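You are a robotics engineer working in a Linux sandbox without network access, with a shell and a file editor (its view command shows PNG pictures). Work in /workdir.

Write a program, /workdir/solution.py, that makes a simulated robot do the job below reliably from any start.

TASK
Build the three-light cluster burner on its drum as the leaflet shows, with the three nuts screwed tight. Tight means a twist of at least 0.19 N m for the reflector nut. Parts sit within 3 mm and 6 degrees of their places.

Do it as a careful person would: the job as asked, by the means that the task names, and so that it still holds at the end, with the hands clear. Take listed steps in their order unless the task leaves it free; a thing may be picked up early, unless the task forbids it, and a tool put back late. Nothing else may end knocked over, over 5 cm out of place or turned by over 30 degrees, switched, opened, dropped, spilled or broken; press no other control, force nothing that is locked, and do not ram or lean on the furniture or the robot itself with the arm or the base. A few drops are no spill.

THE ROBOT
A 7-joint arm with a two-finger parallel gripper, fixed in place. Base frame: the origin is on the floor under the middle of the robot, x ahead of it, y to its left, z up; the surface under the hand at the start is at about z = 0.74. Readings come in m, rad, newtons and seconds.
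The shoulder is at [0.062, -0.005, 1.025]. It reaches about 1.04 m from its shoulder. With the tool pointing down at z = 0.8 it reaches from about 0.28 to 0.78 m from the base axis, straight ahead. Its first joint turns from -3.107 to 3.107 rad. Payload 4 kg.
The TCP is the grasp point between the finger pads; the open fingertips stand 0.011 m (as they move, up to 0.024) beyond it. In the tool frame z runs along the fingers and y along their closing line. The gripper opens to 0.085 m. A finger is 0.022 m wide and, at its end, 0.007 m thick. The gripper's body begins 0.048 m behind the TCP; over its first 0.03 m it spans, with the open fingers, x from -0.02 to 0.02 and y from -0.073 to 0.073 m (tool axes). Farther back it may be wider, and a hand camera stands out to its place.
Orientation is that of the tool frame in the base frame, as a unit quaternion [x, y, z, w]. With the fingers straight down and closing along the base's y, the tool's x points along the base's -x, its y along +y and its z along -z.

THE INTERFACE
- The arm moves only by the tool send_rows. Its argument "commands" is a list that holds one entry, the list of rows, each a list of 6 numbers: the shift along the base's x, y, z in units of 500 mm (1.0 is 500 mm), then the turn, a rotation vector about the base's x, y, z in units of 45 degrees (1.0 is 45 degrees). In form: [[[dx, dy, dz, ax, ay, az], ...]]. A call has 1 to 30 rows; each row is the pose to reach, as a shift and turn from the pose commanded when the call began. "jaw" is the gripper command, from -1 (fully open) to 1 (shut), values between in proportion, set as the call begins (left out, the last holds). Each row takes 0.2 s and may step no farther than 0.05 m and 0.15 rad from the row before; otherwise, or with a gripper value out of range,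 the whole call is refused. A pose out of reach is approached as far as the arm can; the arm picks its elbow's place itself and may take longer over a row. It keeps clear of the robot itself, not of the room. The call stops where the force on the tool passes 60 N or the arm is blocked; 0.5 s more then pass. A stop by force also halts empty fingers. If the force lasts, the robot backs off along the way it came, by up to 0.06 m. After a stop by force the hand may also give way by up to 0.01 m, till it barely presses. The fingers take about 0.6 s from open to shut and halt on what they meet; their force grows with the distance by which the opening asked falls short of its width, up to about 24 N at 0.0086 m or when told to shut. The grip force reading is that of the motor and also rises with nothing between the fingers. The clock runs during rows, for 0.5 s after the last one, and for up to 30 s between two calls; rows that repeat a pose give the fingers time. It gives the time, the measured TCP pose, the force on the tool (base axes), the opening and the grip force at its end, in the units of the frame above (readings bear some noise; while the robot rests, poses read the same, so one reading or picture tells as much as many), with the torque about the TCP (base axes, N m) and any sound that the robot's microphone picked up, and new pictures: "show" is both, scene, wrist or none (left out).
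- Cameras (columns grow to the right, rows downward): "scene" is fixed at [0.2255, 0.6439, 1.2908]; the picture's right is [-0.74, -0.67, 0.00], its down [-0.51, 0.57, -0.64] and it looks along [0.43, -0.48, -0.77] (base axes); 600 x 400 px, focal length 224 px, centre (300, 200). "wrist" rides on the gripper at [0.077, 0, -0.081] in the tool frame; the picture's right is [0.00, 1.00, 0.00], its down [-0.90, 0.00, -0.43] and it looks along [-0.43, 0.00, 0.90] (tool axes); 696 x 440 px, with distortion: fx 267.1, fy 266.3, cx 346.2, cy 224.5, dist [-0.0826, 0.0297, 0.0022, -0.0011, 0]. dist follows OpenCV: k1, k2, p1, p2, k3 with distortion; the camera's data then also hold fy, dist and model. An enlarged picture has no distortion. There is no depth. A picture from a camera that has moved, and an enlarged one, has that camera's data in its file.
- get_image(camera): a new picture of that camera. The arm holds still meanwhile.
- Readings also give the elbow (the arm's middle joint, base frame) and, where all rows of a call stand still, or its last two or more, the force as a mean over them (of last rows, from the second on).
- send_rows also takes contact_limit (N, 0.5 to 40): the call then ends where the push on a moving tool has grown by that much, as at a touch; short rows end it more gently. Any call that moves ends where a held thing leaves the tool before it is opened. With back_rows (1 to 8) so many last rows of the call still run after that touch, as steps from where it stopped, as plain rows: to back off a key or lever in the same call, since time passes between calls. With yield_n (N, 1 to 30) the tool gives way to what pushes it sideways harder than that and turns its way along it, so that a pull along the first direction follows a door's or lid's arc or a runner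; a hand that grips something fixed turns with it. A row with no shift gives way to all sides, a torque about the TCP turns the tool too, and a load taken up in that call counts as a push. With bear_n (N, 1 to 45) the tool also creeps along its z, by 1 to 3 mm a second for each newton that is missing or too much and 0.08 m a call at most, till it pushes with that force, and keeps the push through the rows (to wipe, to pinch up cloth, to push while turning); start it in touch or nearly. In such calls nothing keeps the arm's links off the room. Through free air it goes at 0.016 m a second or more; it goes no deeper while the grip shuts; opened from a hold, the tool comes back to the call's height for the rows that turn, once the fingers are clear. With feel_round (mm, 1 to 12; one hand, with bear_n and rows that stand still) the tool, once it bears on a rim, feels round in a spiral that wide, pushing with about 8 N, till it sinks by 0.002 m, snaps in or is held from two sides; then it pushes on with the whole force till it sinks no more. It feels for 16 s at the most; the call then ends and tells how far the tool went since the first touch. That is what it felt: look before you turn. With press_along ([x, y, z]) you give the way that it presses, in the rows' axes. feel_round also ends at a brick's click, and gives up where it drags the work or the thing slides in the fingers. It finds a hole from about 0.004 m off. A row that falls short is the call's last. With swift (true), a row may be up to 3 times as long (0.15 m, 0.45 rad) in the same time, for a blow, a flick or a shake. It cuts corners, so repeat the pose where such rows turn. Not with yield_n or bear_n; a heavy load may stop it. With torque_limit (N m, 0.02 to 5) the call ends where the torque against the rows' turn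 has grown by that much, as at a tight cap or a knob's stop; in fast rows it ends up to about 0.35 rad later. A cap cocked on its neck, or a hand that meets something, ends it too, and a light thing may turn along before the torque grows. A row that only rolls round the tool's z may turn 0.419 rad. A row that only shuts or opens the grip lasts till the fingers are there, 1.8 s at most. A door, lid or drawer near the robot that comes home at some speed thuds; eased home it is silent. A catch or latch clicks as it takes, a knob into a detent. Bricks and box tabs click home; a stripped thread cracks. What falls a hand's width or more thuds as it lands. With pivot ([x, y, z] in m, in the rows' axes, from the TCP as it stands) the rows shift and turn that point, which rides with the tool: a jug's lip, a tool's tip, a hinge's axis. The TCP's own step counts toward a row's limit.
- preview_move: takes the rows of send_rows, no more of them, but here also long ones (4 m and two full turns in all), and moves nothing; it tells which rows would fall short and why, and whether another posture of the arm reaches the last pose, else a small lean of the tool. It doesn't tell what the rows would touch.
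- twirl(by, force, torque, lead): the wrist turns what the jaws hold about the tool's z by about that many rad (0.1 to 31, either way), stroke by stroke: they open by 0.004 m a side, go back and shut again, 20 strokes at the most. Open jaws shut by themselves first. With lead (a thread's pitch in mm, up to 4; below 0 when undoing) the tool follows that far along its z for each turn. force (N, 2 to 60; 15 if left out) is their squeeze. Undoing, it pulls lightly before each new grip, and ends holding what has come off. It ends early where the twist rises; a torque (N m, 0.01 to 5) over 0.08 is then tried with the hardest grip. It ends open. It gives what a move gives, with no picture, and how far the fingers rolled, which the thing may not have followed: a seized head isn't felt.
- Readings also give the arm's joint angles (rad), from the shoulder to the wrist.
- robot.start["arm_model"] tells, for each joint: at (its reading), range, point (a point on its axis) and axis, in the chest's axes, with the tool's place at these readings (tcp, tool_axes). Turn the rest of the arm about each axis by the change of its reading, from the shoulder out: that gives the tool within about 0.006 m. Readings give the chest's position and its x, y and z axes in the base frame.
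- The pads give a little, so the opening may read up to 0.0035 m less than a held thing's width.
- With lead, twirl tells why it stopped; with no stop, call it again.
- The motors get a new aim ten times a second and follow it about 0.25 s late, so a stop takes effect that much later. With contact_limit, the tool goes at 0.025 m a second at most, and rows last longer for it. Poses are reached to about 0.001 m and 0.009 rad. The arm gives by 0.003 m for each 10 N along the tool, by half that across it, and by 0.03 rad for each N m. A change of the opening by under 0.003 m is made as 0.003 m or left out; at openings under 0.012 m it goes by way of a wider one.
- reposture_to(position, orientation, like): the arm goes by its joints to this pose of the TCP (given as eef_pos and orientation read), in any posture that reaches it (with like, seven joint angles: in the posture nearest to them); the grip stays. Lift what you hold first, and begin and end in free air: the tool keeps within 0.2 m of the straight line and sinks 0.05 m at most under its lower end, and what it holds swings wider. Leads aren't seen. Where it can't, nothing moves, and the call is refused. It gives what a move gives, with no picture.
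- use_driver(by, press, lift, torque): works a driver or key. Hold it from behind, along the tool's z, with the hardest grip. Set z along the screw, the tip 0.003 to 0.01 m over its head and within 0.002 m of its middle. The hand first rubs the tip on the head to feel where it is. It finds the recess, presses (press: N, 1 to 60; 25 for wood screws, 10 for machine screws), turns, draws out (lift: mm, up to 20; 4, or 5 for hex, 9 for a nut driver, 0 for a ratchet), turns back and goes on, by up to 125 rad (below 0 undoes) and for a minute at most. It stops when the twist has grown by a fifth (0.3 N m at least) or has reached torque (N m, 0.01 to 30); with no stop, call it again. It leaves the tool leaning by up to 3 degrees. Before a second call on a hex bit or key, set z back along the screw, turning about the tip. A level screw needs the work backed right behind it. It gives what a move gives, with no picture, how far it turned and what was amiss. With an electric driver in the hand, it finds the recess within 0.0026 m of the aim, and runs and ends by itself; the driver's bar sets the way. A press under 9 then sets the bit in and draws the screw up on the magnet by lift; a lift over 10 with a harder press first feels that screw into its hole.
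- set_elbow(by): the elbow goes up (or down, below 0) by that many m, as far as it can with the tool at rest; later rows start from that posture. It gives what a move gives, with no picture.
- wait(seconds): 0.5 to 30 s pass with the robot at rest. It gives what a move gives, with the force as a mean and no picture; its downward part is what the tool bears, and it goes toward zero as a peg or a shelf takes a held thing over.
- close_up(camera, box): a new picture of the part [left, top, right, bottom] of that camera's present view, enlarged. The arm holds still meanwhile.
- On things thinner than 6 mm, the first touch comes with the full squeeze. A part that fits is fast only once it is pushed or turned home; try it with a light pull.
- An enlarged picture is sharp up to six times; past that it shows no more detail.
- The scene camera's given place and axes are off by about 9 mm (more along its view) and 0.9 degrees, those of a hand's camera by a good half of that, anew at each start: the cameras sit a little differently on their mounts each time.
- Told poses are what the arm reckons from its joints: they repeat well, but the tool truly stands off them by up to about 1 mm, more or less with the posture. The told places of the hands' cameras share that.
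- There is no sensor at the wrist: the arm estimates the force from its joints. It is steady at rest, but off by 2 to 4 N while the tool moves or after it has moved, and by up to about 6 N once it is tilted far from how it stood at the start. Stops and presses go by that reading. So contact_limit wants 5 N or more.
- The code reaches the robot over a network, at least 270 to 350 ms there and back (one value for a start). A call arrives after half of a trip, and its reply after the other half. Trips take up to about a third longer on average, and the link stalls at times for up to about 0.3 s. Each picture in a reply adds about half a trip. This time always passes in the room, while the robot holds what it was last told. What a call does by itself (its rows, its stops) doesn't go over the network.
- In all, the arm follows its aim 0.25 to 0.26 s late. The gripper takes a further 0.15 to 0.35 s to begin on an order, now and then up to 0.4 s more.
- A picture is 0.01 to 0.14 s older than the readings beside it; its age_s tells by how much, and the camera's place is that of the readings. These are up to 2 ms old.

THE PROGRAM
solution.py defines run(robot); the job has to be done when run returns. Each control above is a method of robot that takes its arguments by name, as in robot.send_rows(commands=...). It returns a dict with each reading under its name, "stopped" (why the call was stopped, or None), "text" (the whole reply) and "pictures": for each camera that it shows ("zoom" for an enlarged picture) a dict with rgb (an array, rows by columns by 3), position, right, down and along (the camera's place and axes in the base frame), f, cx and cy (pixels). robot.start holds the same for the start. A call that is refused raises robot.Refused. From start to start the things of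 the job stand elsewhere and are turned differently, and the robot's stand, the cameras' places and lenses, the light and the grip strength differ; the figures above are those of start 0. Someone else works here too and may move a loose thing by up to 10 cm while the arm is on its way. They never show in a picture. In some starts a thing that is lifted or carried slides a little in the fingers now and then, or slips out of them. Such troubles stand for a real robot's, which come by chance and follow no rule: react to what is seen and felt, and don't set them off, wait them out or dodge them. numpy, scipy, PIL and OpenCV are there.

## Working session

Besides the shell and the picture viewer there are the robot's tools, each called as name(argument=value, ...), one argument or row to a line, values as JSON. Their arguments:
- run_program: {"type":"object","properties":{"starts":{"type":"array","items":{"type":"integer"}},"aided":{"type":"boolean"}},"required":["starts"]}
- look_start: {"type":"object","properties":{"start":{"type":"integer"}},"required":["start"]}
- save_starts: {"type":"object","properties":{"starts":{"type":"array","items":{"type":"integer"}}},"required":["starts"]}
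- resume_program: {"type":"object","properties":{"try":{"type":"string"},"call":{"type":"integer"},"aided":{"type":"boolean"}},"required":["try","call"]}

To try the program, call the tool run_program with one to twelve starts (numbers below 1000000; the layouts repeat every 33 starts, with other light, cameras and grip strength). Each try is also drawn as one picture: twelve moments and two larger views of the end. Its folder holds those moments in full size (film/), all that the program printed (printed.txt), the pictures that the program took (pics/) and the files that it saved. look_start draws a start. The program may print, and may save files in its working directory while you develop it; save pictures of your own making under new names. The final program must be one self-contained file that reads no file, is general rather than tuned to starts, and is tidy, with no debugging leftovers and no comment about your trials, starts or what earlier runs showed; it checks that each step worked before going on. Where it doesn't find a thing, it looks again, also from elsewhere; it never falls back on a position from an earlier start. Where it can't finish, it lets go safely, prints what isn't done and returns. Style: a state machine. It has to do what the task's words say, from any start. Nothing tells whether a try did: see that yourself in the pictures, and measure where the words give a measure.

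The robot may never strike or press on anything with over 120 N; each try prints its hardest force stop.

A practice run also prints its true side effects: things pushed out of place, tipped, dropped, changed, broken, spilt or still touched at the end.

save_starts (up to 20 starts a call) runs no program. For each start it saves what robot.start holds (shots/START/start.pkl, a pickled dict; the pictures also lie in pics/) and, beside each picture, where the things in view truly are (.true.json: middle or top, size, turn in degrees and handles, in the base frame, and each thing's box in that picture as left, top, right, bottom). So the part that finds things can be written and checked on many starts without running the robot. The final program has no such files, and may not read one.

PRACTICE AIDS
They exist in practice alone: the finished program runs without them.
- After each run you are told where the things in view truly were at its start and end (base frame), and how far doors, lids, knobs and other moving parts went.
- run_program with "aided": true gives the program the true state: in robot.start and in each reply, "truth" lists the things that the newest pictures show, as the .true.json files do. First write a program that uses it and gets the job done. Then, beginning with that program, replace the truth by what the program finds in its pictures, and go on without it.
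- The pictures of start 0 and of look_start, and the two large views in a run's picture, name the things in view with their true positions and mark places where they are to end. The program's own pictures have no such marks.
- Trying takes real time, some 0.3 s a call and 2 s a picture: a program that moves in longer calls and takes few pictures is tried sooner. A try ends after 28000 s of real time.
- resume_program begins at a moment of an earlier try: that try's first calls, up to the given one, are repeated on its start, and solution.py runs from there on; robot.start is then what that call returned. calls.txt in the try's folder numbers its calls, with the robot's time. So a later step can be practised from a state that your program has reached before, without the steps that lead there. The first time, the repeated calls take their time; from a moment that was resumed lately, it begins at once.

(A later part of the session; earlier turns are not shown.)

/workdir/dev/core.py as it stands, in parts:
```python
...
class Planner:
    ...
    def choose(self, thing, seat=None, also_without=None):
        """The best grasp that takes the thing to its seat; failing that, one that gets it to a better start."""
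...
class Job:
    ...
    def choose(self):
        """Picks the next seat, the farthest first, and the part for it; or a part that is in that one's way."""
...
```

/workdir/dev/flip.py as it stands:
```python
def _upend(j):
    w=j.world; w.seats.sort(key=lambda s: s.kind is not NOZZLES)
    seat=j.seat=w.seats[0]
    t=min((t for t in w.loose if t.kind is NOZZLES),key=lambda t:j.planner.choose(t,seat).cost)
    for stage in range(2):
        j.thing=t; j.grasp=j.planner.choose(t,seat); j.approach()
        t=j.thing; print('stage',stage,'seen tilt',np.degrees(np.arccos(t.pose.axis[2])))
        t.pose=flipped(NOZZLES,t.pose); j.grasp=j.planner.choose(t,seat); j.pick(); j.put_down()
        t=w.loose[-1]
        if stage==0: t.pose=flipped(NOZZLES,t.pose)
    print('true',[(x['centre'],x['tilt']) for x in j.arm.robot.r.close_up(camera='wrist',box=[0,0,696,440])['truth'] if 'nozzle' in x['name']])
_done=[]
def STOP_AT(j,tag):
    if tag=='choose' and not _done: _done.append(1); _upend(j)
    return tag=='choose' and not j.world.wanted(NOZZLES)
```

```bash
cd /workdir && cat src/i_job.py
```

```text
# ---------------------------------------------------------------- the job

SAFE_HEIGHT = 0.32      # over the table; the leaflet is lower
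FAN = (-0.25, 1.2)      # the bearings between which the hand goes to look round
TILES = [(0.55, -0.3), (0.37, -0.35), (0.37, 0.3), (0.40, 0.9), (0.57, 1.2), (0.56, 0.75), (0.55, 0.25), (0.72, -0.1),
         (0.72, 0.35), (0.73, 0.78), (0.74, 1.2), (0.89, 1.15), (0.89, 0.8)]    # as distance and bearing
SWEEPS = [(0.0, 0.0, 0.0), (0.08, -0.2, 0.15), (-0.06, 0.2, -0.12)]     # farther out, farther round, seen from aside
CLOSE_VIEWS = [(0.15, -0.1, 1.7), (0.11, 0.7, 0.6), (0.13, 0.0, 0.0), (0.11, 0.7, -0.6), (0.15, -0.1, -1.7)]
THREAD = 0.008          # how far above its seat a nut comes to rest on the thread
PITCH = 1.5             # mm
TIGHT = 0.22            # N m, a little over the 0.19 that is asked for
TRIES = 14


class Hand:
    """Moves the hand, and what it holds, clear of everything that is known."""

    def __init__(self, arm, world):
        self.arm, self.world = arm, world
        self.kind = self.held = None

    @property
    def part(self):
        return self.arm.pose @ self.held

    @property
    def load(self):
        return [(self.kind.shape, self.part)] if self.held else []

    @property
    def empty(self):
        return not self.held or self.arm.opening < self.kind.width - 0.0065

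    def let_go(self):
        self.arm.grip(max(self.arm.opening, self.kind.width) + 0.008)
        self.kind = self.held = None

    def rise(self, by):
        return self.arm.move(self.arm.aim.shifted(by * UP), step=0.015)

    def lower(self, pose, step=0.002, limit=7):
        """Goes slowly to the pose, or until the hand feels something. Tells how far short it ends."""
        self.arm.move(pose, step=step, contact_limit=limit)
        return self.arm.pose.p[2] - pose.p[2]

    def go_up(self):
        top = self.world.table + SAFE_HEIGHT
        if self.arm.pose.p[2] < top - 0.02:
            self.arm.move(self.arm.aim.shifted((top - self.arm.aim.p[2]) * UP))

    def untangle(self):
        """Takes up the plain posture again, high up and with the hand in line with the forearm."""
        arm = self.arm
        self.go_up()
        bearing = np.clip(arm.bearing(arm.pose.p), 0.2, 0.9)
        R = tool_axes(bearing, 0.75)
        plain = Pose(arm.shoulder + 0.30 * heading(bearing) + 0.28 * UP + arm.hand * R[:, 2], R)
        arm.move(Pose(plain.p, swing(arm.aim.axis, plain.axis) @ arm.aim.R))
        if not arm.reposture(plain):
            arm.move(plain)
            arm.reposture(plain)

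    def route(self, goal, opening):
        """The poses by way of which the goal is reached: up, across and down, as low as is safe."""
        arm, obstacles = self.arm, Obstacles(self.world)
        points = hand_points(*{round(arm.opening, 3), round(opening or arm.opening, 3)})
        if self.held:
            points = np.vstack([points, self.held.apply(part_points(self.kind.shape))])
        start = arm.aim
        count = np.linalg.norm(goal.p - start.p) / 0.015 + np.linalg.norm(turn_of(goal.R @ start.R.T)) / 0.08
        shares = np.linspace(0, 1, int(count) + 3)
        lifts = np.array([obstacles.lift(arm.between(start, goal, s).apply(points), 0.012, 0.022 if self.held else 0.014)
                          for s in shares])
        first, last = min(((a, max(((lifts[1:] - (1 - shares[1:]) * a) / shares[1:]).max(), 0))
                           for a in np.linspace(lifts[0], lifts.max(), 6)), key=sum)
        return [q.shifted(by * UP) for q, by in ((start, first), (goal, last)) if by > 0.001] + [goal]

    def travel(self, goal, opening=None):
        for attempt in range(2 if goal else 0):
            if attempt or (self.arm.tangled and not self.held):
                self.untangle()
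            if self.arm.move(*self.route(goal, opening), opening=opening):
                return True
            if self.held and self.empty:
                break
        return False

    def overlook(self, point, half, aside=0.0):
        """A picture of the point from high above, taken from aside (toward the middle of the table) if asked."""
        arm = self.arm
        out = np.clip(gap_xy(point, arm.shoulder), 0.36, 0.78)
        bearing = np.clip(arm.bearing(point) + aside / out * np.sign(np.mean(FAN) - arm.bearing(point)), *FAN)
        pose = arm.vantage(np.r_[arm.shoulder[:2], self.world.table] + out * heading(bearing), SAFE_HEIGHT)
        for attempt in range(2 if pose else 0):
            if attempt or arm.tangled:
                self.untangle()
            self.go_up()
            if arm.move(pose, opening=None if self.held else FULL_OPENING):
                break
        return arm.look(point, half)


class Job:
    """The state machine. Each state is a method that does one step, checks it and returns the next state."""

    def __init__(self, robot):
        self.arm, self.world = Arm(robot), World()
        self.hand, self.planner = Hand(self.arm, self.world), Planner(self.arm, self.world)
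        self.views, self.sweeps = [], 0
        self.seat = self.thing = self.grasp = self.goal = None
        self.last_place = None
        self.too_high = 0.0
        self.trouble = None

    def run(self):
        state = self.get_ready
        while state:
            try:
                state = state()
            except self.arm.robot.Refused as refusal:
                state = None if state == self.withdraw else self.fail(f"the robot refused a call ({refusal})")

    def fail(self, why):
        self.trouble = why
        return self.withdraw

    def retry(self, state, why):
        """Counts a setback against the seat in work, and goes on with the state unless there were too many."""
        print(f"{self.seat.kind.name}: {why}")
        self.seat.tries += 1
        return state if self.seat.tries <= TRIES else self.fail(why)

    # ---- finding the drum and the parts

    def get_ready(self):
        self.hand.untangle()
        return self.survey

    def survey(self):
        """Looks over the whole table, from other places each time."""
        if self.sweeps == len(SWEEPS):
            return self.fail(f"no {self.seat.kind.name} was found" if self.seat else "the drum was not found")
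        out, around, aside = SWEEPS[self.sweeps]
        origin = np.r_[self.arm.shoulder[:2], self.world.table + BOARD_HEIGHT]
        self.views = [self.hand.overlook(origin + (r + out) * heading(b + around), 0.155, aside) for r, b in TILES]
        self.sweeps += 1
        return self.take_stock if self.world.drum else self.find_drum

    def find_drum(self):
        """Tries the likeliest places from high up; the true drum then calibrates the camera from close by."""
        arm, world = self.arm, self.world
        for top in bright_discs(self.views, world.table + 0.034, 0.059):
            views = [self.hand.overlook(top, 0.1, aside) for aside in (0.0, 0.2)]
            mount, drum = calibrate(views, top - 0.034 * UP)
            if drum_rating(views, mount, drum) < 0.55:
                continue
            arm.mount, top = mount, drum.apply(0.04 * UP)
            for height, tilt, side in CLOSE_VIEWS:
                pose = arm.vantage(top, height, tilt, side)
                if pose and arm.move(pose):
                    views.append(arm.look(top, 0.08))
            for reach in (0.006, 0.003, 0.0015, 0.001, 0.001):
                mount, drum = adjust(views, DRUM, mount, drum, reach)
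            if drum_rating(views, mount, drum) > 0.55:
                arm.mount, world.drum, world.table = mount, drum, drum.p[2]
                self.views = [view.remounted(mount) for view in self.views]
                world.boards = find_boards(self.views, world.table)
                return self.take_stock
        return self.survey

    def take_stock(self):
        """Recognises the parts in the latest views; doubtful ones are looked at again from elsewhere."""
        world = self.world
        while self.views:
            Finder(self.views.pop(0), world).observe()
        for thing in sorted((t for t in world.loose if not t.sure), key=lambda t: -t.score):
            if thing in world.loose and world.missing():
                Finder(self.hand.overlook(thing.middle, 0.06, aside=0.16), world).observe()
        world.loose = [t for t in world.loose if t.sure]
        return self.survey if world.missing() and self.sweeps < 2 else self.choose

    def search(self):
        """Looks round the place where a part went missing."""
        self.views, self.sweeps = [self.hand.overlook(self.last_place, 0.16)], 0
        return self.take_stock

    def track_burner(self, view, doubtful=None):
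        """Measures the drum afresh in a close view, not trusting the doubtful seat. Tells whether it is there."""
        world = self.world
        trusted = replace(world, seats=[s for s in world.seats if s is not doubtful])
        screens = [(doubtful.kind.shape, world.seated(doubtful))] if doubtful else self.hand.load
        drum, score = locate_burner(view, trusted, world.drum, screens)
        if score > 0.33:
            world.drum = drum
        return score > 0.33

    def find_burner(self, then):
        """Looks from above for the drum, which is not where it was, and then goes on with the given state."""
        world = self.world
        height, radius = (0.034, 0.059) if world.wanted(REFLECTORS) else (0.058, 0.070)
        for aside in (0.0, 0.16):
            top = world.drum.apply(height * UP)
            view = self.hand.overlook(top, 0.19, aside)
            found = [locate_burner(view, world, Pose(place - height * UP, R @ world.drum.R), self.hand.load, 5 * MM)
                     for place in [top] + bright_discs([view], top[2], radius) for R in THIRD_OF_A_TURN[::3]]
            drum, score = max(found, key=lambda f: f[1])
            if score > 0.45:
                world.drum = drum
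                return self.retry(then, "the drum had to be found again")
        return self.fail("the drum was lost from sight")

    # ---- fetching a part

    def choose(self):
        """Picks the next seat, the farthest first, and the part for it; or a part that is in that one's way."""
        world, planner = self.world, self.planner
        waiting = [s for s in world.seats if not s.filled]
        if not waiting:
            return self.inspect
        self.seat = max((s for s in waiting if s.kind is waiting[0].kind),
                        key=lambda s: round(gap_xy(world.seated(s).p, self.arm.shoulder), 2))
        things = [t for t in world.loose if t.kind is self.seat.kind and t.sure]
        if not things:
            return self.survey
        plans = [(grasp, t) for t in things if (grasp := planner.choose(t, self.seat))]
        plans = plans or [(planner.choose(b), b) for t in things if (b := planner.blocker(t, self.seat))]
        if not plans:
            self.last_place = things[0].middle
            return self.retry(self.search, "it cannot be grasped where it is")
        self.grasp, self.thing = min(plans, key=lambda p: p[0].cost)
        return self.approach

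    def approach(self):
        """Hovers over the part and measures it, and its neighbours, from close by."""
        thing, world = self.thing, self.world
        self.last_place = thing.middle
        stand = self.arm.vantage(thing.middle, 0.13) if self.seat.tries % 2 else None
        if not self.hand.travel(stand or self.grasp.pose.shifted(HOVER * UP), self.grasp.opening):
            return self.retry(self.choose, "the hand did not get there")
        half = max(0.05, thing.shape.radius + 0.02, thing.shape.height * 0.7)
        Finder(self.arm.look(thing.middle, half), world).observe(wanted=thing)
        world.loose = [t for t in world.loose if t.sure]
        again = [t for t in world.loose if thing.is_like(t)]
        if not again:
            return self.retry(self.search if world.missing() else self.choose, "a part is not where it was")
        self.thing = again[0]
        self.grasp = self.planner.choose(self.thing, self.seat if thing.kind is self.seat.kind else None)
        return self.pick if self.grasp else self.retry(self.choose, "there is no room for the fingers")

    def pick(self):
        arm, hand, thing, grasp = self.arm, self.hand, self.thing, self.grasp
        kind, fingers = thing.kind, grasp.pose.apply(hand_points(grasp.opening))
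        top = columns(kind.shape, thing.pose)[:, 2].max() + 0.007 * thing.stands
        above = grasp.pose.shifted(np.clip(top + 0.003 - fingers[:, 2].min(), 0.012, HOVER) * UP)
        if not (hand.travel(grasp.pose.shifted(HOVER * UP), grasp.opening) and arm.settle(above)):
            return self.retry(self.choose, "the hand did not get there")
        if hand.lower(grasp.pose, step=0.004) > (0.004 if self.seat.tries < 2 else 0.009):
            hand.rise(HOVER)
            return self.retry(self.search, "the fingers met something")
        arm.grip(0.0)
        if not kind.width - 0.0045 < arm.opening < grasp.opening - 0.003:
            arm.grip(grasp.opening)
            hand.rise(HOVER)
            return self.retry(self.search, "the fingers did not close on the part")
        self.world.loose.remove(thing)
        if thing.shape is PILOT_IN_HOLDER:
            self.world.loose.append(Thing(HOLDERS, thing.pose, thing.level, sure=True))
        hand.kind, hand.held = kind, centred(kind, arm.pose.inverse() @ grasp.pose @ grasp.held)
        hand.rise(0.045)
        if hand.empty:
            return self.recover
        return self.carry if kind is self.seat.kind else self.park

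    def recover(self):
        """The part has left the fingers."""
        self.last_place = np.r_[self.arm.pose.p[:2], self.world.table]
        self.hand.let_go()
        self.hand.rise(0.02)
        return self.retry(self.search, "the fingers have lost the part")

    def measure_held(self, view):
        hand = self.hand
        held, score = locate_held(view, hand.kind, hand.held)
        if score < 0.5 and 180 in hand.kind.standing:
            upended, rival = locate_held(view, hand.kind, flipped(hand.kind, hand.held))
            held, score = (upended, rival) if rival > score + 0.1 else (held, score)
        if score > 0.3:
            hand.held = held

    def park(self):
        """Puts the part down on a free spot: to be gripped anew, or out of another's way."""
        arm, hand, kind = self.arm, self.hand, self.hand.kind
        half = max(0.035, kind.shape.height * 0.7, kind.shape.radius)
        self.measure_held(arm.look(hand.part.apply(kind.shape.height / 2 * UP), half))
        if not self.put_down():
            return self.recover if hand.empty else self.fail("there is no place to put a part down")
        return self.retry(self.choose, f"a {kind.name} was put down for now")

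    def put_down(self):
        arm, hand, kind = self.arm, self.hand, self.hand.kind
        pose = self.planner.parking(kind, hand.held) or self.grasp.pose
        if not (hand.travel(pose.shifted(HOVER * UP)) and arm.settle(pose.shifted(0.014 * UP))):
            return False
        hand.lower(pose.shifted(-0.001 * UP))
        self.world.loose.append(self.world.left_at(kind, hand.part))
        hand.let_go()
        hand.rise(HOVER)
        return True

    # ---- fitting a part

    def carry(self):
        """Brings the part near its seat and measures both in one picture, until they agree with the plan."""
        arm, hand, world, seat = self.arm, self.hand, self.world, self.seat
        kind = seat.kind
        self.goal = None
        for sighting in range(4):
            before = self.goal
            self.goal = self.planner.seating(seat, hand.held, Obstacles(world), like=before)[1]
            if not self.goal:
                return self.park
            if before and angle_between(before.axis, self.goal.axis) < 0.1 and gap_xy(before.p, self.goal.p) < 0.008:
                break
            back = np.cross(self.goal.R[:, 1], UP) * (0.05 if kind is REFLECTORS else 0.025)
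            if not hand.travel(self.goal.shifted((kind.entry - kind.seat + 0.022) * UP + back)):
                return self.recover if hand.empty else self.retry(self.carry, "the hand did not get to the drum")
            middle = hand.part.apply(kind.shape.height / 2 * UP)
            entry = world.seated(seat).apply((kind.entry - kind.seat) * UP)
            half = {REFLECTORS: 0.09, PILOTS: 0.06}.get(kind, 0.045)
            view = arm.look(middle if kind is REFLECTORS else (middle + entry) / 2, half)
            self.measure_held(view)
            if not self.track_burner(view):
                return self.find_burner(self.carry)
        return self.insert

    def insert(self):
        """Lowers the part onto its post or into its hole, by touch."""
        arm, hand, seat = self.arm, self.hand, self.seat
        kind = seat.kind
        depth = kind.entry - kind.seat
        above = self.goal.shifted((depth + 0.005) * UP)
        arrived = arm.move(above.shifted(0.012 * UP), step=0.02) and arm.settle(above)
        short = hand.lower(self.goal.shifted(-0.003 * UP)) - 0.003 if arrived else depth
        if arrived and short > depth - 0.004 and seat.tries and not hand.empty:
            arm.send([arm.aim] * 5, bear_n=8, feel_round=3, press_along=[0, 0, -1])
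            short = hand.lower(Pose(np.r_[arm.pose.p[:2], self.goal.p[2] - 0.003], self.goal.R)) - 0.003
        slack = 0.011 if kind is NUTS else 0.0015
        if arrived and slack < short < depth - 0.0015 and not hand.empty:
            short = hand.lower(arm.aim.shifted(-(short + 0.005) * UP), step=0.001, limit=16) - 0.005
        if short > max(slack + 0.002, depth / 5) and not hand.empty:
            hand.rise(depth - short + 0.02)
            if not hand.empty:
                return self.retry(self.park if seat.tries % 4 == 3 else self.carry, "it did not go on")
        slipped = hand.empty
        hand.let_go()
        seat.filled, self.too_high = True, short
        seat.grip = self.world.seated(seat).inverse() @ self.goal
        return self.screw if kind is NUTS and not slipped else self.step_back

    def turning_pose(self):
        return self.planner.turning(self.seat, min(self.too_high, THREAD))

    def regrip_nut(self):
        """Brings the open fingers round the nut again, from straight above."""
        arm, hand = self.arm, self.hand
        if not hand.travel(self.turning_pose().shifted(0.04 * UP), NUTS.width + 0.010):
            return self.retry(self.check, "the hand did not get to the drum")
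        if not self.track_burner(arm.look(self.world.seated(self.seat).p, 0.045), self.seat):
            return self.find_burner(self.check)
        pose = self.turning_pose()
        if not arm.settle(pose.shifted(0.016 * UP)) or hand.lower(pose) > 0.004:
            return self.retry(self.step_back, "the fingers met something")
        return self.tighten

    def screw(self):
        """Goes on from where the nut was let go, if the hand stands well there."""
        arm, pose = self.arm, self.turning_pose()
        if arm.tangled or angle_between(arm.pose.axis, pose.axis) > 0.08 or abs(arm.pose.p[2] - pose.p[2]) > 0.006:
            self.hand.rise(0.02)
            return self.regrip_nut
        arm.settle(Pose(pose.p, swing(arm.pose.axis, pose.axis) @ arm.pose.R))
        return self.tighten

    def tighten(self):
        """Runs the nut down until the twist rises, then turns on with the hardest grip."""
        arm, seat = self.arm, self.seat
        lowest, highest = (self.planner.turning(seat, height).p[2] for height in (0.0, THREAD))
        for by in (31, 31, 31, 8) if self.too_high > 0.002 else (8,):
            seat.tight, pace = arm.twirl(by=by, force=15, torque=TIGHT, lead=PITCH)
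            drift = arm.pose.p[2] - np.clip(arm.pose.p[2], lowest, highest)
            if abs(drift) > 0.001:
                self.hand.rise(-drift)
            if seat.tight or pace < 2:
                break
        if seat.tight or pace > 0.1:
            arm.twirl(by=1.5, force=60, torque=0.45)
            seat.tight = seat.tight or arm.twirl(by=1.0, force=60, torque=TIGHT)[0]
        return self.step_back

    def step_back(self):
        kind = self.seat.kind
        if self.arm.opening < kind.width + 0.004:
            self.arm.grip(kind.width + 0.008)
        self.hand.rise(min(kind.shape.height, 0.03) + 0.02)
        return self.check

    def check(self):
        """Sees whether the part sits on its seat, from a second place if it does not seem to."""
        arm, world, seat = self.arm, self.world, self.seat
        kind, score = seat.kind, None
        middle = world.seated(seat).apply(0.7 * kind.shape.height * UP)
        for tilt in (0.0, 0.7):
            if tilt or np.linalg.norm(arm.pose.p - middle) > 0.1:
                self.hand.travel(arm.vantage(middle, 0.11, tilt), FULL_OPENING)
            view = arm.look(middle, kind.shape.radius + 0.03)
            if not self.track_burner(view, seat):
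                continue
            self.too_high, score = height_on_seat(view, world, seat) or (0.0, 0.0)
            if score > 0.4 and self.too_high < (0.006 if kind is PILOTS else 0.002):
                self.sweeps = 0
                if kind is NUTS and not seat.tight and seat.tries < 2:
                    return self.retry(self.regrip_nut, "no twist was felt")
                return self.choose
        if score is None:
            return self.find_burner(self.check)
        if score < 0.3:
            self.too_high = 0.0
        if kind is NUTS and score > 0.3:
            return self.retry(self.regrip_nut, "it sits too high")
        return self.retry(self.retake, "it is not seen to be on its seat")

    def retake(self):
        """Takes off whatever sits badly on the seat, to fit it again."""
        arm, hand, seat = self.arm, self.hand, self.seat
        kind, pose = seat.kind, (self.world.seated(seat) @ seat.grip).shifted(self.too_high * UP)
        if not hand.travel(pose.shifted(0.05 * UP), kind.width + 0.016):
            return self.retry(self.check, "the hand did not get to the drum")
        hand.lower(pose, step=0.004)
        arm.grip(0.0)
        hand.kind, hand.held = kind, centred(kind, seat.grip.inverse())
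        clear = arm.aim.shifted((kind.entry - kind.seat + 0.015) * UP)
        if not hand.empty and not arm.move(clear, step=0.004, contact_limit=10) and not hand.empty:
            hand.let_go()
            return self.retry(self.step_back, "it does not come off")
        seat.filled = False
        return self.recover if hand.empty else self.carry

    # ---- the end

    def inspect(self):
        """Sees from two sides whether the parts that stand free are all still there."""
        arm, world = self.arm, self.world
        middle, views = world.drum.apply(0.1 * UP), []
        for side in (0.8, -0.8):
            if self.hand.travel(arm.vantage(middle, 0.12, 0.3, side), FULL_OPENING):
                views.append(arm.look(middle, 0.08))
        views = [view for view in views if self.track_burner(view)]
        if not views:
            return self.find_burner(self.inspect)
        for seat in (s for s in world.seats if s.kind in (PILOTS, MANTLES)):
            scores = [found[1] for view in views if (found := height_on_seat(view, world, seat))]
            if scores and max(scores) < 0.3:
                self.seat = seat
                return self.retry(self.check, "it no longer seems to be on its seat")
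        return self.withdraw

    def withdraw(self):
        if not self.hand.empty:
            self.put_down()
        self.hand.go_up()
        if self.trouble:
            left = [f"{self.world.wanted(kind)} x {kind.name}" for kind in ORDER if self.world.wanted(kind)]
            print(f"Stopped: {self.trouble}. Not fitted: {', '.join(left) or 'nothing, but the last part is not home'}.")
        elif not all(seat.tight for seat in self.world.seats if seat.kind is NUTS):
            print("The burner is built, but the twist of a nut could not be confirmed.")
        else:
            print("The burner is built.")


def run(robot):
    Job(robot).run()
```

```bash
cd /workdir && cat src/f_plan.py src/d_world.py src/a_head.py
```

```text
# ---------------------------------------------------------------- grasps and placings

PAD = 0.011             # half the width of a finger pad
PAD_MARGIN = 0.0022     # how far the pads stay above a part's foot
TURNING_MARGIN = 0.0035
LEANS = np.radians([-38, 62])
HOVER = 0.06
STAND_UP, LAY_DOWN = 4.0, 8.0   # the cost of a grasp that only serves for that, before the part is taken anew


def box_points(xs, ys, zs, step):
    """Points on the surface of a box."""
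    ticks = [np.linspace(a, b, int(np.ceil(abs(b - a) / step)) + 1) for a, b in (xs, ys, zs)]
    points = np.stack(np.meshgrid(*ticks), -1).reshape(-1, 3)
    return points[np.any((points == points.min(0)) | (points == points.max(0)), 1)]


HAND_BODY = MM * np.vstack([box_points((-19, 19), (-77, 77), (-100, -66), 16),
                            box_points((-46, 46), (-46, 46), (-310, -104), 46),
                            box_points((60, 106), (-24, 24), (-126, -82), 16),
                            box_points((-62, -30), (-22, 22), (-120, -82), 22)])


@functools.cache
def hand_points(*openings):
    """Points on the hand, in the tool's frame, with the fingers at each of these openings."""
    parts = [HAND_BODY]
    for opening in openings:
        y, z = opening / 2 / MM, fingertip(opening) / MM
        finger = MM * np.vstack([box_points((-11, 11), (y, y + 7), (z - 6, z), 7.5),
                                 box_points((-11, 11), (y, y + 13), (z - 36, z - 7), 7.5),
                                 box_points((-15, 15), (y + 14, y + 33), (z - 56, z - 38), 12),
                                 box_points((-18, 18), (y + 34, y + 48), (z - 80, z - 58), 14)])
        parts += [finger, finger * [1, -1, 1]]
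    return np.vstack(parts)


def part_points(shape):
    """Points round a part, in its own frame."""
    ring = heading(np.linspace(0, 2 * np.pi, 20 if shape.radius > 0.03 else 8, endpoint=False))
    return np.vstack([[*s[:2], h] + s[3] * ring for s, h in zip(shape.slices, np.r_[0, shape.slices[1:, 2]])])


def lean_of(held):
    """How far the tool leans when the part that it holds stands upright."""
    return float(np.arctan2(held.axis[0], -held.axis[2]))


def centred(kind, held):
    """The part as the closing pads leave it: midway between them and square to them."""
    middle = held.apply(UP * np.mean(kind.band))
    return held.turned(swing(held.axis, held.axis * [1, 0, 1]), middle).shifted([0, -middle[1], 0])


def flipped(kind, pose):
    """The pose of a part that takes up the same room the other way round."""
    return pose.turned(turn(np.pi * pose.R[:, 0]), pose.apply(UP * kind.shape.height / 2))


@dataclass
class Grasp:
    pose: Pose
    held: Pose      # the part in the tool's frame
    opening: float
    cost: float


class Planner:
    """Chooses how to take a part and how to hold the hand when it is put down."""

    def __init__(self, arm, world):
        self.arm, self.world = arm, world

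    def strain(self, pose, rise):
        """What the pose costs the arm, which must also get there from rise above; inf if it cannot."""
        postures = [self.arm.posture(q) for q in (pose, pose.shifted(rise * UP))]
        if postures[0] is None or postures[1] is None:
            return np.inf
        short = max(0.02 - self.arm.stretch(pose.shifted(rise * UP)), 0)
        return 0.15 * abs(postures[0][6]) + 0.3 * np.hypot(*pose.axis[:2]) + 25 * short

    @staticmethod
    def crowding(obstacles, points, floor):
        """What nearness to other things costs; the floor on which the part stands does not count."""
        if obstacles.clearance(points) < 0.0008:
            return np.inf
        high = points[points[:, 2] > floor + 0.012]
        low = points[points[:, 2] <= floor + 0.012] + 0.008 * UP
        return 2.0 * max(1 - obstacles.clearance(np.vstack([high, low])) / 0.010, 0) ** 2

    @staticmethod
    def fits(kind, lean):
        """Whether a part held with this lean can be put on its seat."""
        if kind is PILOTS and np.radians(27) < lean < np.radians(52):
            return False    # its head would hide its foot from the camera
        return LEANS[0] <= lean <= LEANS[1]

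    def grasps(self, thing, obstacles, square=True):
        """Ways to take the thing, the easiest first. Square ones close at right angles to its axis."""
        kind, axis = thing.kind, thing.pose.axis
        yaws = self.arm.bearing(thing.middle) + np.radians(np.arange(-150, 151, 15))
        if square and not thing.stands:
            yaws = np.arctan2(axis[1], axis[0]) + np.array([0, np.pi])
        aligned = [] if thing.stands else [s * np.arccos(abs(axis[2])) for s in (-1, 1)]
        tilts = [t for t in [*np.radians(np.r_[-36:0:4, 0:63:3]), *aligned] if LEANS[0] - 0.1 < t < LEANS[1]]
        poses = [thing.pose, flipped(kind, thing.pose)] if kind.either_way and axis[2] < 0.3 else [thing.pose]
        found = []
        for part, yaw, tilt in itertools.product(poses, yaws, tilts):
            R = tool_axes(yaw, tilt)
            lean = lean_of(Pose(R=R.T @ part.R))
            height = kind.band[0] + PAD_MARGIN + PAD * (abs(np.cos(lean)) + abs(np.sin(lean)))
            if not (square and LEANS[0] <= lean <= LEANS[1]):
                height = np.mean(kind.band)
            pose = Pose(part.apply(height * UP) - (fingertip(kind.width) - PAD) * R[:, 2], R)
            found.append((self.strain(pose, HOVER), pose, part))
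        across = kind.width if square else np.hypot(kind.width, kind.band[1] - kind.band[0])
        for strain, pose, part in sorted((f for f in found if f[0] < np.inf), key=lambda f: f[0]):
            for play, rise in ((0.014, 0), (0.007, 0), (0.007, 0.004), (0.007, 0.008), (0.006, 0.011)):
                points = hand_points(across + play, kind.width)
                raised = pose.shifted(UP * max(self.floor_lift(pose.apply(points)), rise))
                held = raised.inverse() @ part
                touch = self.touch(kind, held)
                crowding = self.crowding(obstacles, raised.apply(points), thing.pose.p[2])
                if crowding < np.inf and touch > 0.005:
                    cost = strain + crowding + 60 * (0.014 - play) + 200 * max(0.010 - touch, 0) + 50 * rise
                    yield strain, Grasp(raised, held, across + play, cost)
                if crowding == 0:
                    break

    def floor_lift(self, points):
        floor = np.full(len(points), self.world.table)
        for board in self.world.boards:
            floor[board.outside(points) < 0.001] = self.world.table + BOARD_HEIGHT
        return max(float((floor + 0.0018 - points[:, 2]).max()), 0.0)

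    @staticmethod
    def touch(kind, held):
        """How long a stretch of the part's band lies between the pads."""
        line = held.apply(np.arange(*kind.band, 0.0005)[:, None] * UP)
        return 0.0005 * np.sum((np.abs(line[:, 0]) < PAD) & (line[:, 2] < fingertip(kind.width)))

    def seating(self, seat, held, obstacles, like=None):
        """The best (cost, tool pose) that brings the held part to its seat, turned as it may be or like this pose."""
        kind, target = seat.kind, self.world.seated(seat)
        if not self.fits(kind, lean_of(held)):
            return np.inf, None
        rise = kind.entry - kind.seat + 0.004
        yaws = THIRDS if kind is REFLECTORS else np.radians(np.arange(0, 360, 12))
        points = hand_points(kind.width + 0.008)
        poses = [Pose(target.p, turn(yaw * UP) @ target.R) @ held.inverse() for yaw in yaws]
        best = (np.inf, None)
        strains = [self.strain(q, rise) + 0.4 * (angle_between(q.R[:, 1], like.R[:, 1]) if like else 0) for q in poses]
        for strain, pose in sorted(zip(strains, poses), key=lambda o: o[0]):
            if strain >= best[0]:
                break
            cost = strain + self.crowding(obstacles, pose.apply(points), target.p[2] + kind.band[0])
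            best = min(best, (cost, pose), key=lambda o: o[0])
        return best

    def turning(self, seat, height):
        """The tool's pose for turning a nut this high over its seat: along the post, as nearly as it reaches."""
        middle = self.world.seated(seat).p + (height + TURNING_MARGIN + PAD) * UP
        for tilt in np.radians(np.arange(0, 8, 0.5)):
            R = tool_axes(self.arm.bearing(middle), tilt)
            pose = Pose(middle - (fingertip(NUTS.width) - PAD) * R[:, 2], R)
            if self.arm.stretch(pose) > 0.010:
                break
        return pose

    def choose(self, thing, seat=None, also_without=None):
        """The best grasp that takes the thing to its seat; failing that, one that gets it to a better start."""
        obstacles = Obstacles(self.world, without=(thing, also_without))
        seatings = {}

        def onward(grasp):
            lean = lean_of(grasp.held)
            key = round(lean, 2), round(grasp.held.R[1, 0], 2) * (thing.kind is REFLECTORS)
            if key not in seatings:
                seatings[key] = self.seating(seat, grasp.held, obstacles)[0] if seat else np.inf
            if seatings[key] < np.inf:
                cut_off = max(np.radians(12) - lean, 0) * (thing.kind is MANTLES)    # its top would be out of view
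                return seatings[key] + 3.0 * cut_off
            if thing.kind is not PILOTS and LEANS[0] <= lean <= LEANS[1]:
                return STAND_UP
            lies = any(LEANS[0] <= wrap(lean + quarter) <= LEANS[1] for quarter in (-np.pi / 2, np.pi / 2))
            return LAY_DOWN if lies else np.inf

        best = None
        for square in (True, False)[:1 if thing.stands else 2]:
            for strain, grasp in self.grasps(thing, obstacles, square):
                grasp.cost += onward(grasp) if square else LAY_DOWN + 1
                if grasp.cost < (best.cost if best else np.inf):
                    best = grasp
                if best and strain > best.cost - (0 if seat and square else STAND_UP * (best.cost // STAND_UP)):
                    break
            if best:
                break
        return best

    def blocker(self, thing, seat):
        """A neighbour that can be taken, and without which the thing could be taken too."""
        near = [t for t in self.world.loose if t is not thing and t.kind is not HOLDERS]
        for other in sorted(near, key=lambda t: gap_xy(t.middle, thing.middle) - t.kind.shape.radius)[:3]:
            if self.choose(thing, seat, also_without=other) and self.choose(other):
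                return other
        return None

    def lying_strain(self, point, axis):
        """What it costs the arm to take a part that lies there, with a lean at which it can be stood up."""
        yaw = np.arctan2(axis[1], axis[0])
        ways = tool_axes(yaw, LEANS[0]), tool_axes(yaw + np.pi, LEANS[1])
        return min(self.strain(Pose(point, R), HOVER) for R in ways)

    def gets_on(self, thing):
        """Whether a part left like this can be taken to its seat next or, if it lies, at least be stood up."""
        grasp = self.choose(thing, next(s for s in self.world.seats if s.kind is thing.kind and not s.filled))
        return bool(grasp) and grasp.cost < (STAND_UP if thing.stands else LAY_DOWN)

    def parking(self, kind, held):
        """A pose that puts the held part on a free spot of a board: standing if it can, else lying."""
        obstacles = Obstacles(self.world)
        spots = np.vstack([b.pose.apply(grid(b.half.min() - kind.shape.radius - 0.025, 0.025))
                           for b in self.world.boards] + [np.zeros((0, 3))])
        size = max(kind.shape.radius, kind.shape.height / 2)
        room = obstacles.gaps(spots)[0][:, :len(obstacles.columns)].min(1) - size
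        rating = np.minimum(room, 0.07) - 0.3 * np.abs(np.hypot(*(spots - self.arm.shoulder)[:, :2].T) - 0.44)
        lean, hand = lean_of(held), hand_points(kind.width + 0.008)
        part, middle = held.apply(part_points(kind.shape)), held.apply(UP * kind.shape.height / 2)
        options = []
        for i in [i for i in np.argsort(-rating) if room[i] > 0.015][:10]:
            for tilt, side in itertools.product(lean + np.radians([0, -90, 90]), np.radians(np.arange(-150, 151, 15))):
                R = tool_axes(self.arm.bearing(spots[i]) + side, np.clip(wrap(tilt), *LEANS))
                axis = R @ held.axis
                stands = axis[2] > 0.99 and kind is not PILOTS
                if not stands and (abs(axis[2]) > 0.2 or kind is REFLECTORS):
                    continue
                pose = Pose(np.r_[(spots[i] - R @ middle)[:2], spots[i, 2] - (part @ R[2]).min()], R)
                pose = pose.shifted(UP * self.floor_lift(pose.apply(hand)))
                cost = self.strain(pose, HOVER) - 10 * rating[i]
                cost += 0 if stands else 2 + min(self.lying_strain(spots[i], axis), 3)
                if cost < np.inf:
                    options.append((cost + self.crowding(obstacles, pose.apply(hand), spots[i, 2]), pose))
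        poses = [pose for cost, pose in sorted(options, key=lambda o: o[0]) if cost < np.inf][:40]
        useful = (pose for pose in poses if self.gets_on(self.world.left_at(kind, pose @ held)))
        return next(itertools.chain(useful, poses), None)


# ---------------------------------------------------------------- what stands on the table

BOARD_HEIGHT = 0.010
BOARD_RIM = 0.008


@dataclass(eq=False)
class Kind:
    """A sort of part. Heights are along its own axis, or over the drum's foot for seat and entry."""
    name: str
    shape: Shape
    width: float            # across the band that is gripped
    band: tuple             # the stretch of its axis that the fingers may touch
    seat: float = 0.0       # where its foot ends
    entry: float = 0.0      # where its foot first meets what it goes on
    on_posts: bool = True
    either_way: bool = False
    standing: tuple = (0,)                  # the tilts of its axis, in degrees, when it stands,
    lying: float = 90.0                     # when it lies on its side,
    leaning: tuple = (-110, -70, 70, 110)   # and when it has tipped over a board's edge


SLEEVES = Kind("spacer sleeve", SLEEVE, 0.020, (0.0, 0.020), 0.034, 0.081, either_way=True, leaning=(35, 65))
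REFLECTORS = Kind("reflector", REFLECTOR, 0.021, (0.004, 0.024), 0.054, 0.081, on_posts=False, lying=None, leaning=(6,))
NUTS = Kind("nut", NUT, 0.026, (0.0, 0.012), 0.058, 0.081, either_way=True, leaning=(25, 42))
PILOTS = Kind("pilot tube", PILOT, 0.018, (0.067, 0.087), 0.022, 0.078, on_posts=False, lying=87.6)
NOZZLES = Kind("nozzle", NOZZLE, 0.018, (0.0, 0.030), 0.072, 0.081, standing=(0, 180), lying=93.4)
MANTLES = Kind("mantle", MANTLE, 0.028, (0.0, 0.013), 0.095, 0.104, lying=96)
HOLDERS = Kind("holder", HOLDER, 0.028, (0.0, 0.023), lying=None, leaning=())
ORDER = (SLEEVES, REFLECTORS, NUTS, PILOTS, NOZZLES, MANTLES)


@dataclass(eq=False)
class Thing:
    kind: Kind
    pose: Pose
    level: float = 0.0      # the height of what it rests on
    score: float = 0.0
    evidence: float = 0.0
    sure: bool = False

    @property
    def shape(self):
        return PILOT_IN_HOLDER if self.kind is PILOTS and self.stands else self.kind.shape

    @property
    def middle(self):
        return self.pose.apply(UP * self.kind.shape.height / 2)

    def is_like(self, other):
        """Whether the other can be this thing seen again; one that is known to be there may have rolled a little."""
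        return other.kind is self.kind and np.linalg.norm(other.middle - self.middle) < (0.014 if self.sure else 0.006)

    def float_height(self, pose):
        """How far it would be above its level at this pose."""
        r, h = self.kind.shape.bodies[0].outline.T
        return pose.p[2] + (h * pose.axis[2] - r * np.hypot(*pose.axis[:2])).min() - self.level

    @property
    def stands(self):
        """Whether it is on its foot or on its head."""
        return abs(self.pose.axis[2]) > 0.99


@dataclass(eq=False)
class Seat:
    kind: Kind
    offset: np.ndarray
    filled: bool = False
    tight: bool = False
    grip: Pose = None       # where the tool stood, in the seat's frame, when it let the part go
    tries: int = 0


@dataclass
class Board:
    pose: Pose
    half: np.ndarray

    def outside(self, points):
        """How far the points lie outside its outline; below zero within."""
        return (np.abs(self.pose.local(points)[..., :2]) - self.half).max(-1)

    def corners(self):
        return self.pose.apply([[x * self.half[0], y * self.half[1], 0] for x in (-1, 1) for y in (-1, 1)])


def columns(shape, pose):
    """Rows of (x, y, top, radius): upright cylinders that cover the shape."""
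    points, radii = pose.apply(shape.slices[:, :3]), shape.slices[:, 3]
    return np.c_[points[:, :2], points[:, 2] + radii * np.hypot(*pose.axis[:2]), radii]


@dataclass
class World:
    table: float = 0.74
    drum: Pose = None
    boards: list = field(default_factory=list)
    loose: list = field(default_factory=list)
    seats: list = field(default_factory=lambda: [
        Seat(kind, place + kind.seat * UP) for kind in ORDER for place in (POSTS if kind.on_posts else [0 * UP])])

    def seated(self, seat):
        return self.drum @ Pose(seat.offset)

    def burner(self, drum=None):
        """The drum and what is on it, as (shape, pose)."""
        drum = drum or self.drum
        return [(DRUM, drum)] + [(s.kind.shape, drum @ Pose(s.offset)) for s in self.seats if s.filled]

    def off_boards(self, points):
        return np.min([board.outside(points) for board in self.boards] + [np.ones(np.shape(points)[:-1])], 0)

    def left_at(self, kind, pose):
        """The thing that a part is once it has been let go at this pose."""
        thing = Thing(kind, pose, sure=True)
        thing.level = self.table + BOARD_HEIGHT * (self.off_boards(thing.middle) < 0)
        tilt = np.degrees(angle_between(pose.axis, UP))
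        tilt = min((0, kind.lying or 0, 180), key=lambda rest: abs(rest - tilt))
        pose = pose.turned(swing(pose.axis, tipped(np.arctan2(pose.axis[1], pose.axis[0]), tilt)[:, 2]), thing.middle)
        return replace(thing, pose=pose.shifted(-thing.float_height(pose) * UP))

    def wanted(self, kind):
        return sum(seat.kind is kind and not seat.filled for seat in self.seats)

    def missing(self):
        return [kind for kind in ORDER if sum(t.kind is kind and t.sure for t in self.loose) < self.wanted(kind)]


class Obstacles:
    """Everything that the hand must keep off, as seen from above.

    The room beyond the things of the job is unknown, so it counts as a slope that rises away from them.
    """

    def __init__(self, world, without=()):
        items = world.burner() + [(t.shape, t.pose) for t in world.loose if t not in without]
        self.columns = np.vstack([columns(*item) for item in items])
        self.world = world
        known = [world.drum.apply(POSTS)[:, :2], [[0, -0.15], [0, 0.15]]] + [b.corners()[:, :2] for b in world.boards]
        self.edges = ConvexHull(np.vstack(known + [t.pose.p[:2] for t in world.loose if t.sure])).equations

    def gaps(self, points):
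        """How far each point is beside and above each thing, as two arrays."""
        c = self.columns
        beside = [np.hypot(points[:, :1] - c[:, 0], points[:, 1:2] - c[:, 1]) - c[:, 3]]
        beside += [board.outside(points)[:, None] for board in self.world.boards]
        tops = np.r_[c[:, 2], [self.world.table + BOARD_HEIGHT] * len(self.world.boards)]
        return np.hstack(beside), points[:, 2:] - tops

    def clearance(self, points):
        height = points[:, 2] - self.world.table
        beyond = (points[:, :2] @ self.edges[:, :2].T + self.edges[:, 2]).max(1)
        return float(min(np.maximum(*self.gaps(points)).min(), height.min(), (0.05 + 0.6 * height - beyond).min()))

    def lift(self, points, beside_by, above_by):
        """How far the points must rise to pass above whatever they are not well beside."""
        beside, above = self.gaps(points)
        lowest = min(above[beside < beside_by].min(initial=1.0), points[:, 2].min() - self.world.table)
        return max(float(above_by - lowest), 0.0)


"""Builds the three-light cluster burner on its drum.

Order, as on the leaflet: three spacer sleeves, the reflector, three nuts (screwed
tight), the pilot tube, three clay nozzles, three mantles.

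All parts are turned shapes, so one edge fit finds them on the table, in the fingers
and on the drum. The hand camera's mounting is calibrated on the drum first.
Lengths are in metres, except the outlines of the parts, which are in millimetres.
"""
import functools
import itertools
from dataclasses import dataclass, field, replace

import cv2
import numpy as np
from scipy.spatial import ConvexHull
from scipy.spatial.transform import Rotation

MM = 1e-3
UP = np.array([0.0, 0.0, 1.0])
THIRDS = np.arange(3) * 2 * np.pi / 3


# ---------------------------------------------------------------- geometry

def turn(vector):
    return Rotation.from_rotvec(vector).as_matrix()


def turn_of(matrix):
    return Rotation.from_matrix(matrix).as_rotvec()


def unit(v):
    return v / (np.linalg.norm(v, axis=-1, keepdims=True) + 1e-12)


def heading(angle):
    return np.stack([np.cos(angle), np.sin(angle), np.zeros_like(angle)], -1)


def angle_between(a, b):
    return float(np.arccos(np.clip(unit(a) @ unit(b), -1, 1)))


def swing(a, b):
    """The shortest turn that takes direction a to direction b."""
    axis = np.cross(a, b)
    if np.linalg.norm(axis) < 1e-9:
        axis = np.cross(a, [0.6, 0.8, 0.0])
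    return turn(unit(axis) * angle_between(a, b))


def tipped(yaw, degrees):
    """The turn that tips the vertical over toward yaw."""
    return turn(yaw * UP) @ turn([0, np.radians(degrees), 0])


def gap_xy(a, b):
    return float(np.hypot(a[0] - b[0], a[1] - b[1]))


class Pose:
    """A rigid placement: position p and rotation matrix R."""

    def __init__(self, p=(0, 0, 0), R=np.eye(3)):
        self.p = np.array(p, float)
        self.R = np.array(R, float)

    def __matmul__(self, other):
        return Pose(self.p + self.R @ other.p, self.R @ other.R)

    def inverse(self):
        return Pose(-self.R.T @ self.p, self.R.T)

    def apply(self, points):
        return np.asarray(points) @ self.R.T + self.p

    def local(self, points):
        return (np.asarray(points) - self.p) @ self.R

    def shifted(self, by):
        return Pose(self.p + by, self.R)

    def turned(self, rotation, about):
        return Pose(about + rotation @ (self.p - about), rotation @ self.R)

    def toward(self, other, share):
        return Pose(self.p + share * (other.p - self.p),
                    turn(share * turn_of(other.R @ self.R.T)) @ self.R)

    @property
    def axis(self):
        return self.R[:, 2]
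```

```bash
cd /workdir && python - <<'E'
p='src/f_plan.py'
s=open(p).read()
s=s.replace("""        grasp = self.choose(thing, next(s for s in self.world.seats if s.kind is thing.kind and not s.filled))
""","""        grasp = self.choose(thing, next((s for s in self.world.seats if s.kind is thing.kind and not s.filled), None))
""")
open(p,'w').write(s)
E
dev/mk.sh "$(cat dev/flip.py)"; awk 'length>120' dev/core.py | head; cat dev/hooks.py; cat dev/sum.py
```

```text
            pose = Pose(np.r_[np.array(centre) * CELL + PLAN_CORNER, table + BOARD_HEIGHT], turn(np.radians(angle) * UP))
                guesses = sorted((t for kind in kinds for t in self.guesses(pixel, kind, standing)), key=lambda t: -t.score)
        lifts = np.array([obstacles.lift(arm.between(start, goal, s).apply(points), 0.012, 0.022 if self.held else 0.014)
            print(f"Stopped: {self.trouble}. Not fitted: {', '.join(left) or 'nothing, but the last part is not home'}.")


# ---------------- development hooks
import pickle as _pk, time as _tm
def _mm(v): return np.round(np.asarray(v,float)*1e3,1).tolist()
class _Rec:
    def __init__(s,r): s.r=r; s.D=[]; s.tag=''; s.n=0; s.job=None; s.log=open('log.txt','w')
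    def p(s,*a): print(*a,file=s.log,flush=True)
    def __getattr__(s,k):
        f=getattr(s.r,k)
        if k in('start','Refused'): return f
        def g(**a):
            try: r=f(**a)
            except s.r.Refused as e: s.p('   REFUSED',k,str(e)[:200]); s.n+=1; raise
            s.n+=1
            if k=='close_up':
                import copy
                j=s.job; pic=dict(r['pictures']['zoom']); pic['rgb']=cv2.imencode('.png',pic['rgb'])[1]
                s.D.append(dict(tag=s.tag,pic=pic,opening=j.arm.opening,truth=r.get('truth'),n=s.n,mount=(j.arm.mount.p,j.arm.mount.R),cit=(j.arm.camera.p,j.arm.camera.R),state=_dump(j)))
            elif k=='twirl': s.p('   twirl',s.n,'t%.0f'%r['time'],a,'z',_mm(r['eef_pos'][2]-s.job.world.table-fingertip(0.026)),r['stopped'],[x for x in r['text'].split('\n') if 'roll' in x or 'sound' in x or 'stroke' in x],np.round(r['joint angles'],1).tolist())
            elif r.get('stopped') or 'out of reach' in r['text'] or 'sound' in r['text'] or 'feel_round' in a:
                s.p('   call',s.n,k,{x:y for x,y in a.items() if x!='commands'},'|',[x for x in r['text'].split('\n') if not x.startswith(('eef_pos','orientation','elbow','chest','moment'))])
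            return r
        return g
def _dump(j):
    P=lambda q: q and (q.p,q.R)
    w=j.world
    return dict(table=w.table,drum=P(w.drum),boards=[(P(b.pose),b.half) for b in w.boards],loose=[(t.kind.name,P(t.pose),t.level,t.score,t.sure) for t in w.loose],
        filled=[s.filled for s in w.seats],seat=j.seat and w.seats.index(j.seat),held=P(j.hand.held),kind=j.hand.kind and j.hand.kind.name,thing=j.thing and (j.thing.kind.name,P(j.thing.pose)))
def _wrap(name,fmt,R):
    f=globals()[name]
    def g(*a,**k):
        r=f(*a,**k); R.p('   '+name,fmt(r,*a)); return r
    globals()[name]=g
def run(robot):
    R=_Rec(robot); j=R.job=Job(R)
    _wrap('locate_held',lambda r,v,k,h:(_mm(r[0].p-h.p),np.round(np.degrees(turn_of(r[0].R@h.R.T)),1).tolist(),round(r[1],2),'open',_mm(j.arm.opening)),R)
    _wrap('locate_burner',lambda r,v,w,d,*a:(_mm(r[0].p-d.p),round(float(np.degrees(turn_of(r[0].R@d.R.T))[2]),1),round(r[1],2)),R)
    _wrap('height_on_seat',lambda r,*a:r and (_mm(r[0]),round(r[1],2)),R)
    low=j.hand.lower
    def lower(q,**k):
        r=low(q,**k); R.p('   lower',k,'short',_mm(r),'xy',_mm((j.arm.pose.p-q.p)[:2]),'F',j.arm.reading['force']); return r
    j.hand.lower=lower
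    rt=j.retry
    def retry(st,why):
        R.p('   RETRY',why); return rt(st,why)
    j.retry=retry
    un=j.hand.untangle
    def untangle():
        f=lambda: (np.round(j.arm.reading['joint angles'],1).tolist(),'t%.0f'%j.arm.reading['time'])
        a=f(); un(); R.p('   untangle',a,f())
    j.hand.untangle=untangle
    ob=Finder.observe
    def observe(f,wanted=None):
        old=list(f.world.loose); t0=_tm.process_time(); ob(f,wanted); new=[t for t in f.world.loose if t not in old]
        R.p('   observe %.0fs'%(_tm.process_time()-t0),'gone',len([t for t in old if t not in f.world.loose]),[(t.kind.name[:6],np.round(t.middle*1e3).astype(int).tolist(),'' if t.pose.axis[2]>0.99 else 'tilt%.0f'%np.degrees(np.arccos(t.pose.axis[2])),round(float(t.score),2),'' if t.sure else '?') for t in new],wanted and new and _mm(min((t.middle-wanted.middle for t in new),key=np.linalg.norm)))
    Finder.observe=observe
    state=j.get_ready
    try:
        while state:
            R.tag=state.__name__
            x=''
            if R.tag=='pick': x='%s at %s lean %.0f tilt %.0f open %.0f cost %.1f'%(j.thing.kind.name,_mm(j.thing.middle),np.degrees(lean_of(j.grasp.held)),np.degrees(np.arcsin(j.grasp.pose.R[2,0])),j.grasp.opening*1e3,j.grasp.cost)
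            if R.tag=='take_stock' and j.world.drum: x='mount %s drum %s boards %s'%(_mm(j.arm.mount.p),_mm(j.world.drum.p),[(_mm(b.pose.p[:2]),_mm(b.half)) for b in j.world.boards])
            R.p(R.tag,'n',R.n,'t%.0f'%j.arm.reading['time'],np.round(j.arm.reading['joint angles'],1).tolist() if R.tag in('pick','insert','choose') else '',x)
            if STOP_AT(j,R.tag): break
            state=state()
    finally: _pk.dump(R.D,open('views.pkl','wb'))
STOP_AT=lambda j,tag: False
import glob,re,sys
for f in sorted(glob.glob('/workdir/runs/%s_*/log.txt'%sys.argv[1])):
    L=open(f).read().split('\n'); out=[]
    st=''
    for l in L:
        if l and not l.startswith(' '): st=l.split(' ')[0:3]
        m=re.match(r'\s+observe \d+s gone (\d+) (\[.*\]) (None|\[.*)',l)
        if m and st[0]=='approach':
            n=l.count("('")
            if n<int(m.group(1)): out.append('drop@%s'%st[2])
        if 'RETRY' in l: out.append(l.strip()[6:]+'@'+st[2])
        if 'thud' in l: out.append('THUD@'+st[2])
        if l.startswith('survey') and int(st[2])>5: out.append('S@'+st[2])
    print(f.split('/')[-2],out, L[-2][:30])
```

run_program(
  starts=[48],
  aided=true,
)

```text
start 48: the program ran to its end; ended at 380 s after 170 calls; force stops 0; side effects: none; picture: runs/028_start48/film.png
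truly, at the start (base frame, m): cluster drum middle [0.503, 0.409, 0.78], turned -82.0 degrees; spacer sleeve middle [0.42, 0.788, 0.76], turned 56.0 degrees; clay nozzle middle [0.44, 0.21, 0.766], turned 168.0 degrees; round mantle middle [0.538, 0.278, 0.77], turned 83.0 degrees; spacer sleeve middle [0.39, 0.661, 0.76], turned -128.0 degrees; clay nozzle middle [0.373, 0.144, 0.766], turned 105.0 degrees; round mantle middle [0.423, 0.274, 0.77], turned 16.0 degrees; spacer sleeve middle [0.377, 0.617, 0.76], turned -110.0 degrees; clay nozzle middle [0.584, 0.208, 0.766], turned -54.0 degrees; round mantle middle [0.581, 0.038, 0.77], turned -34.0 degrees; enamel reflector middle [0.541, 0.629, 0.762], turned -126.0 degrees; pilot tube middle [0.526, 0.793, 0.797], turned -88.0 degrees; reflector nut middle [0.491, 0.131, 0.756], turned -72.0 degrees; reflector nut middle [0.424, 0.135, 0.756], turned 90.0 degrees; reflector nut middle [0.498, 0.213, 0.756], turned -126.0 degrees; cluster burner parts board middle [0.495, 0.17, 0.745], turned -90.0 degrees
truly, at the end (base frame, m): cluster drum middle [0.503, 0.409, 0.78], turned -82.0 degrees; spacer sleeve middle [0.42, 0.788, 0.76], turned 56.0 degrees; clay nozzle middle [0.471, 0.445, 0.828], turned 150.0 degrees; round mantle middle [0.538, 0.278, 0.77], turned 83.0 degrees; spacer sleeve middle [0.39, 0.661, 0.76], turned -128.0 degrees; clay nozzle middle [0.545, 0.415, 0.828], turned 122.0 degrees; round mantle middle [0.423, 0.274, 0.77], turned 16.0 degrees; spacer sleeve middle [0.377, 0.617, 0.76], turned -110.0 degrees; clay nozzle middle [0.482, 0.366, 0.828], turned 15.0 degrees; round mantle middle [0.581, 0.038, 0.77], turned -34.0 degrees; enamel reflector middle [0.541, 0.629, 0.762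], turned -126.0 degrees; pilot tube middle [0.526, 0.793, 0.797], turned -88.0 degrees; reflector nut middle [0.491, 0.131, 0.756], turned -72.0 degrees; reflector nut middle [0.424, 0.135, 0.756], turned 90.0 degrees; reflector nut middle [0.498, 0.213, 0.756], turned -126.0 degrees; cluster burner parts board middle [0.495, 0.17, 0.745], turned -90.0 degrees
stage 0 seen tilt 0.0
stage 1 seen tilt 91.28754723351966
true [([0.44, 0.21, 0.766], 0), ([0.373, 0.144, 0.766], 0), ([0.596, 0.146, 0.766], 180)]
nozzle: a nozzle was put down for now
nozzle: a nozzle was put down for now
```

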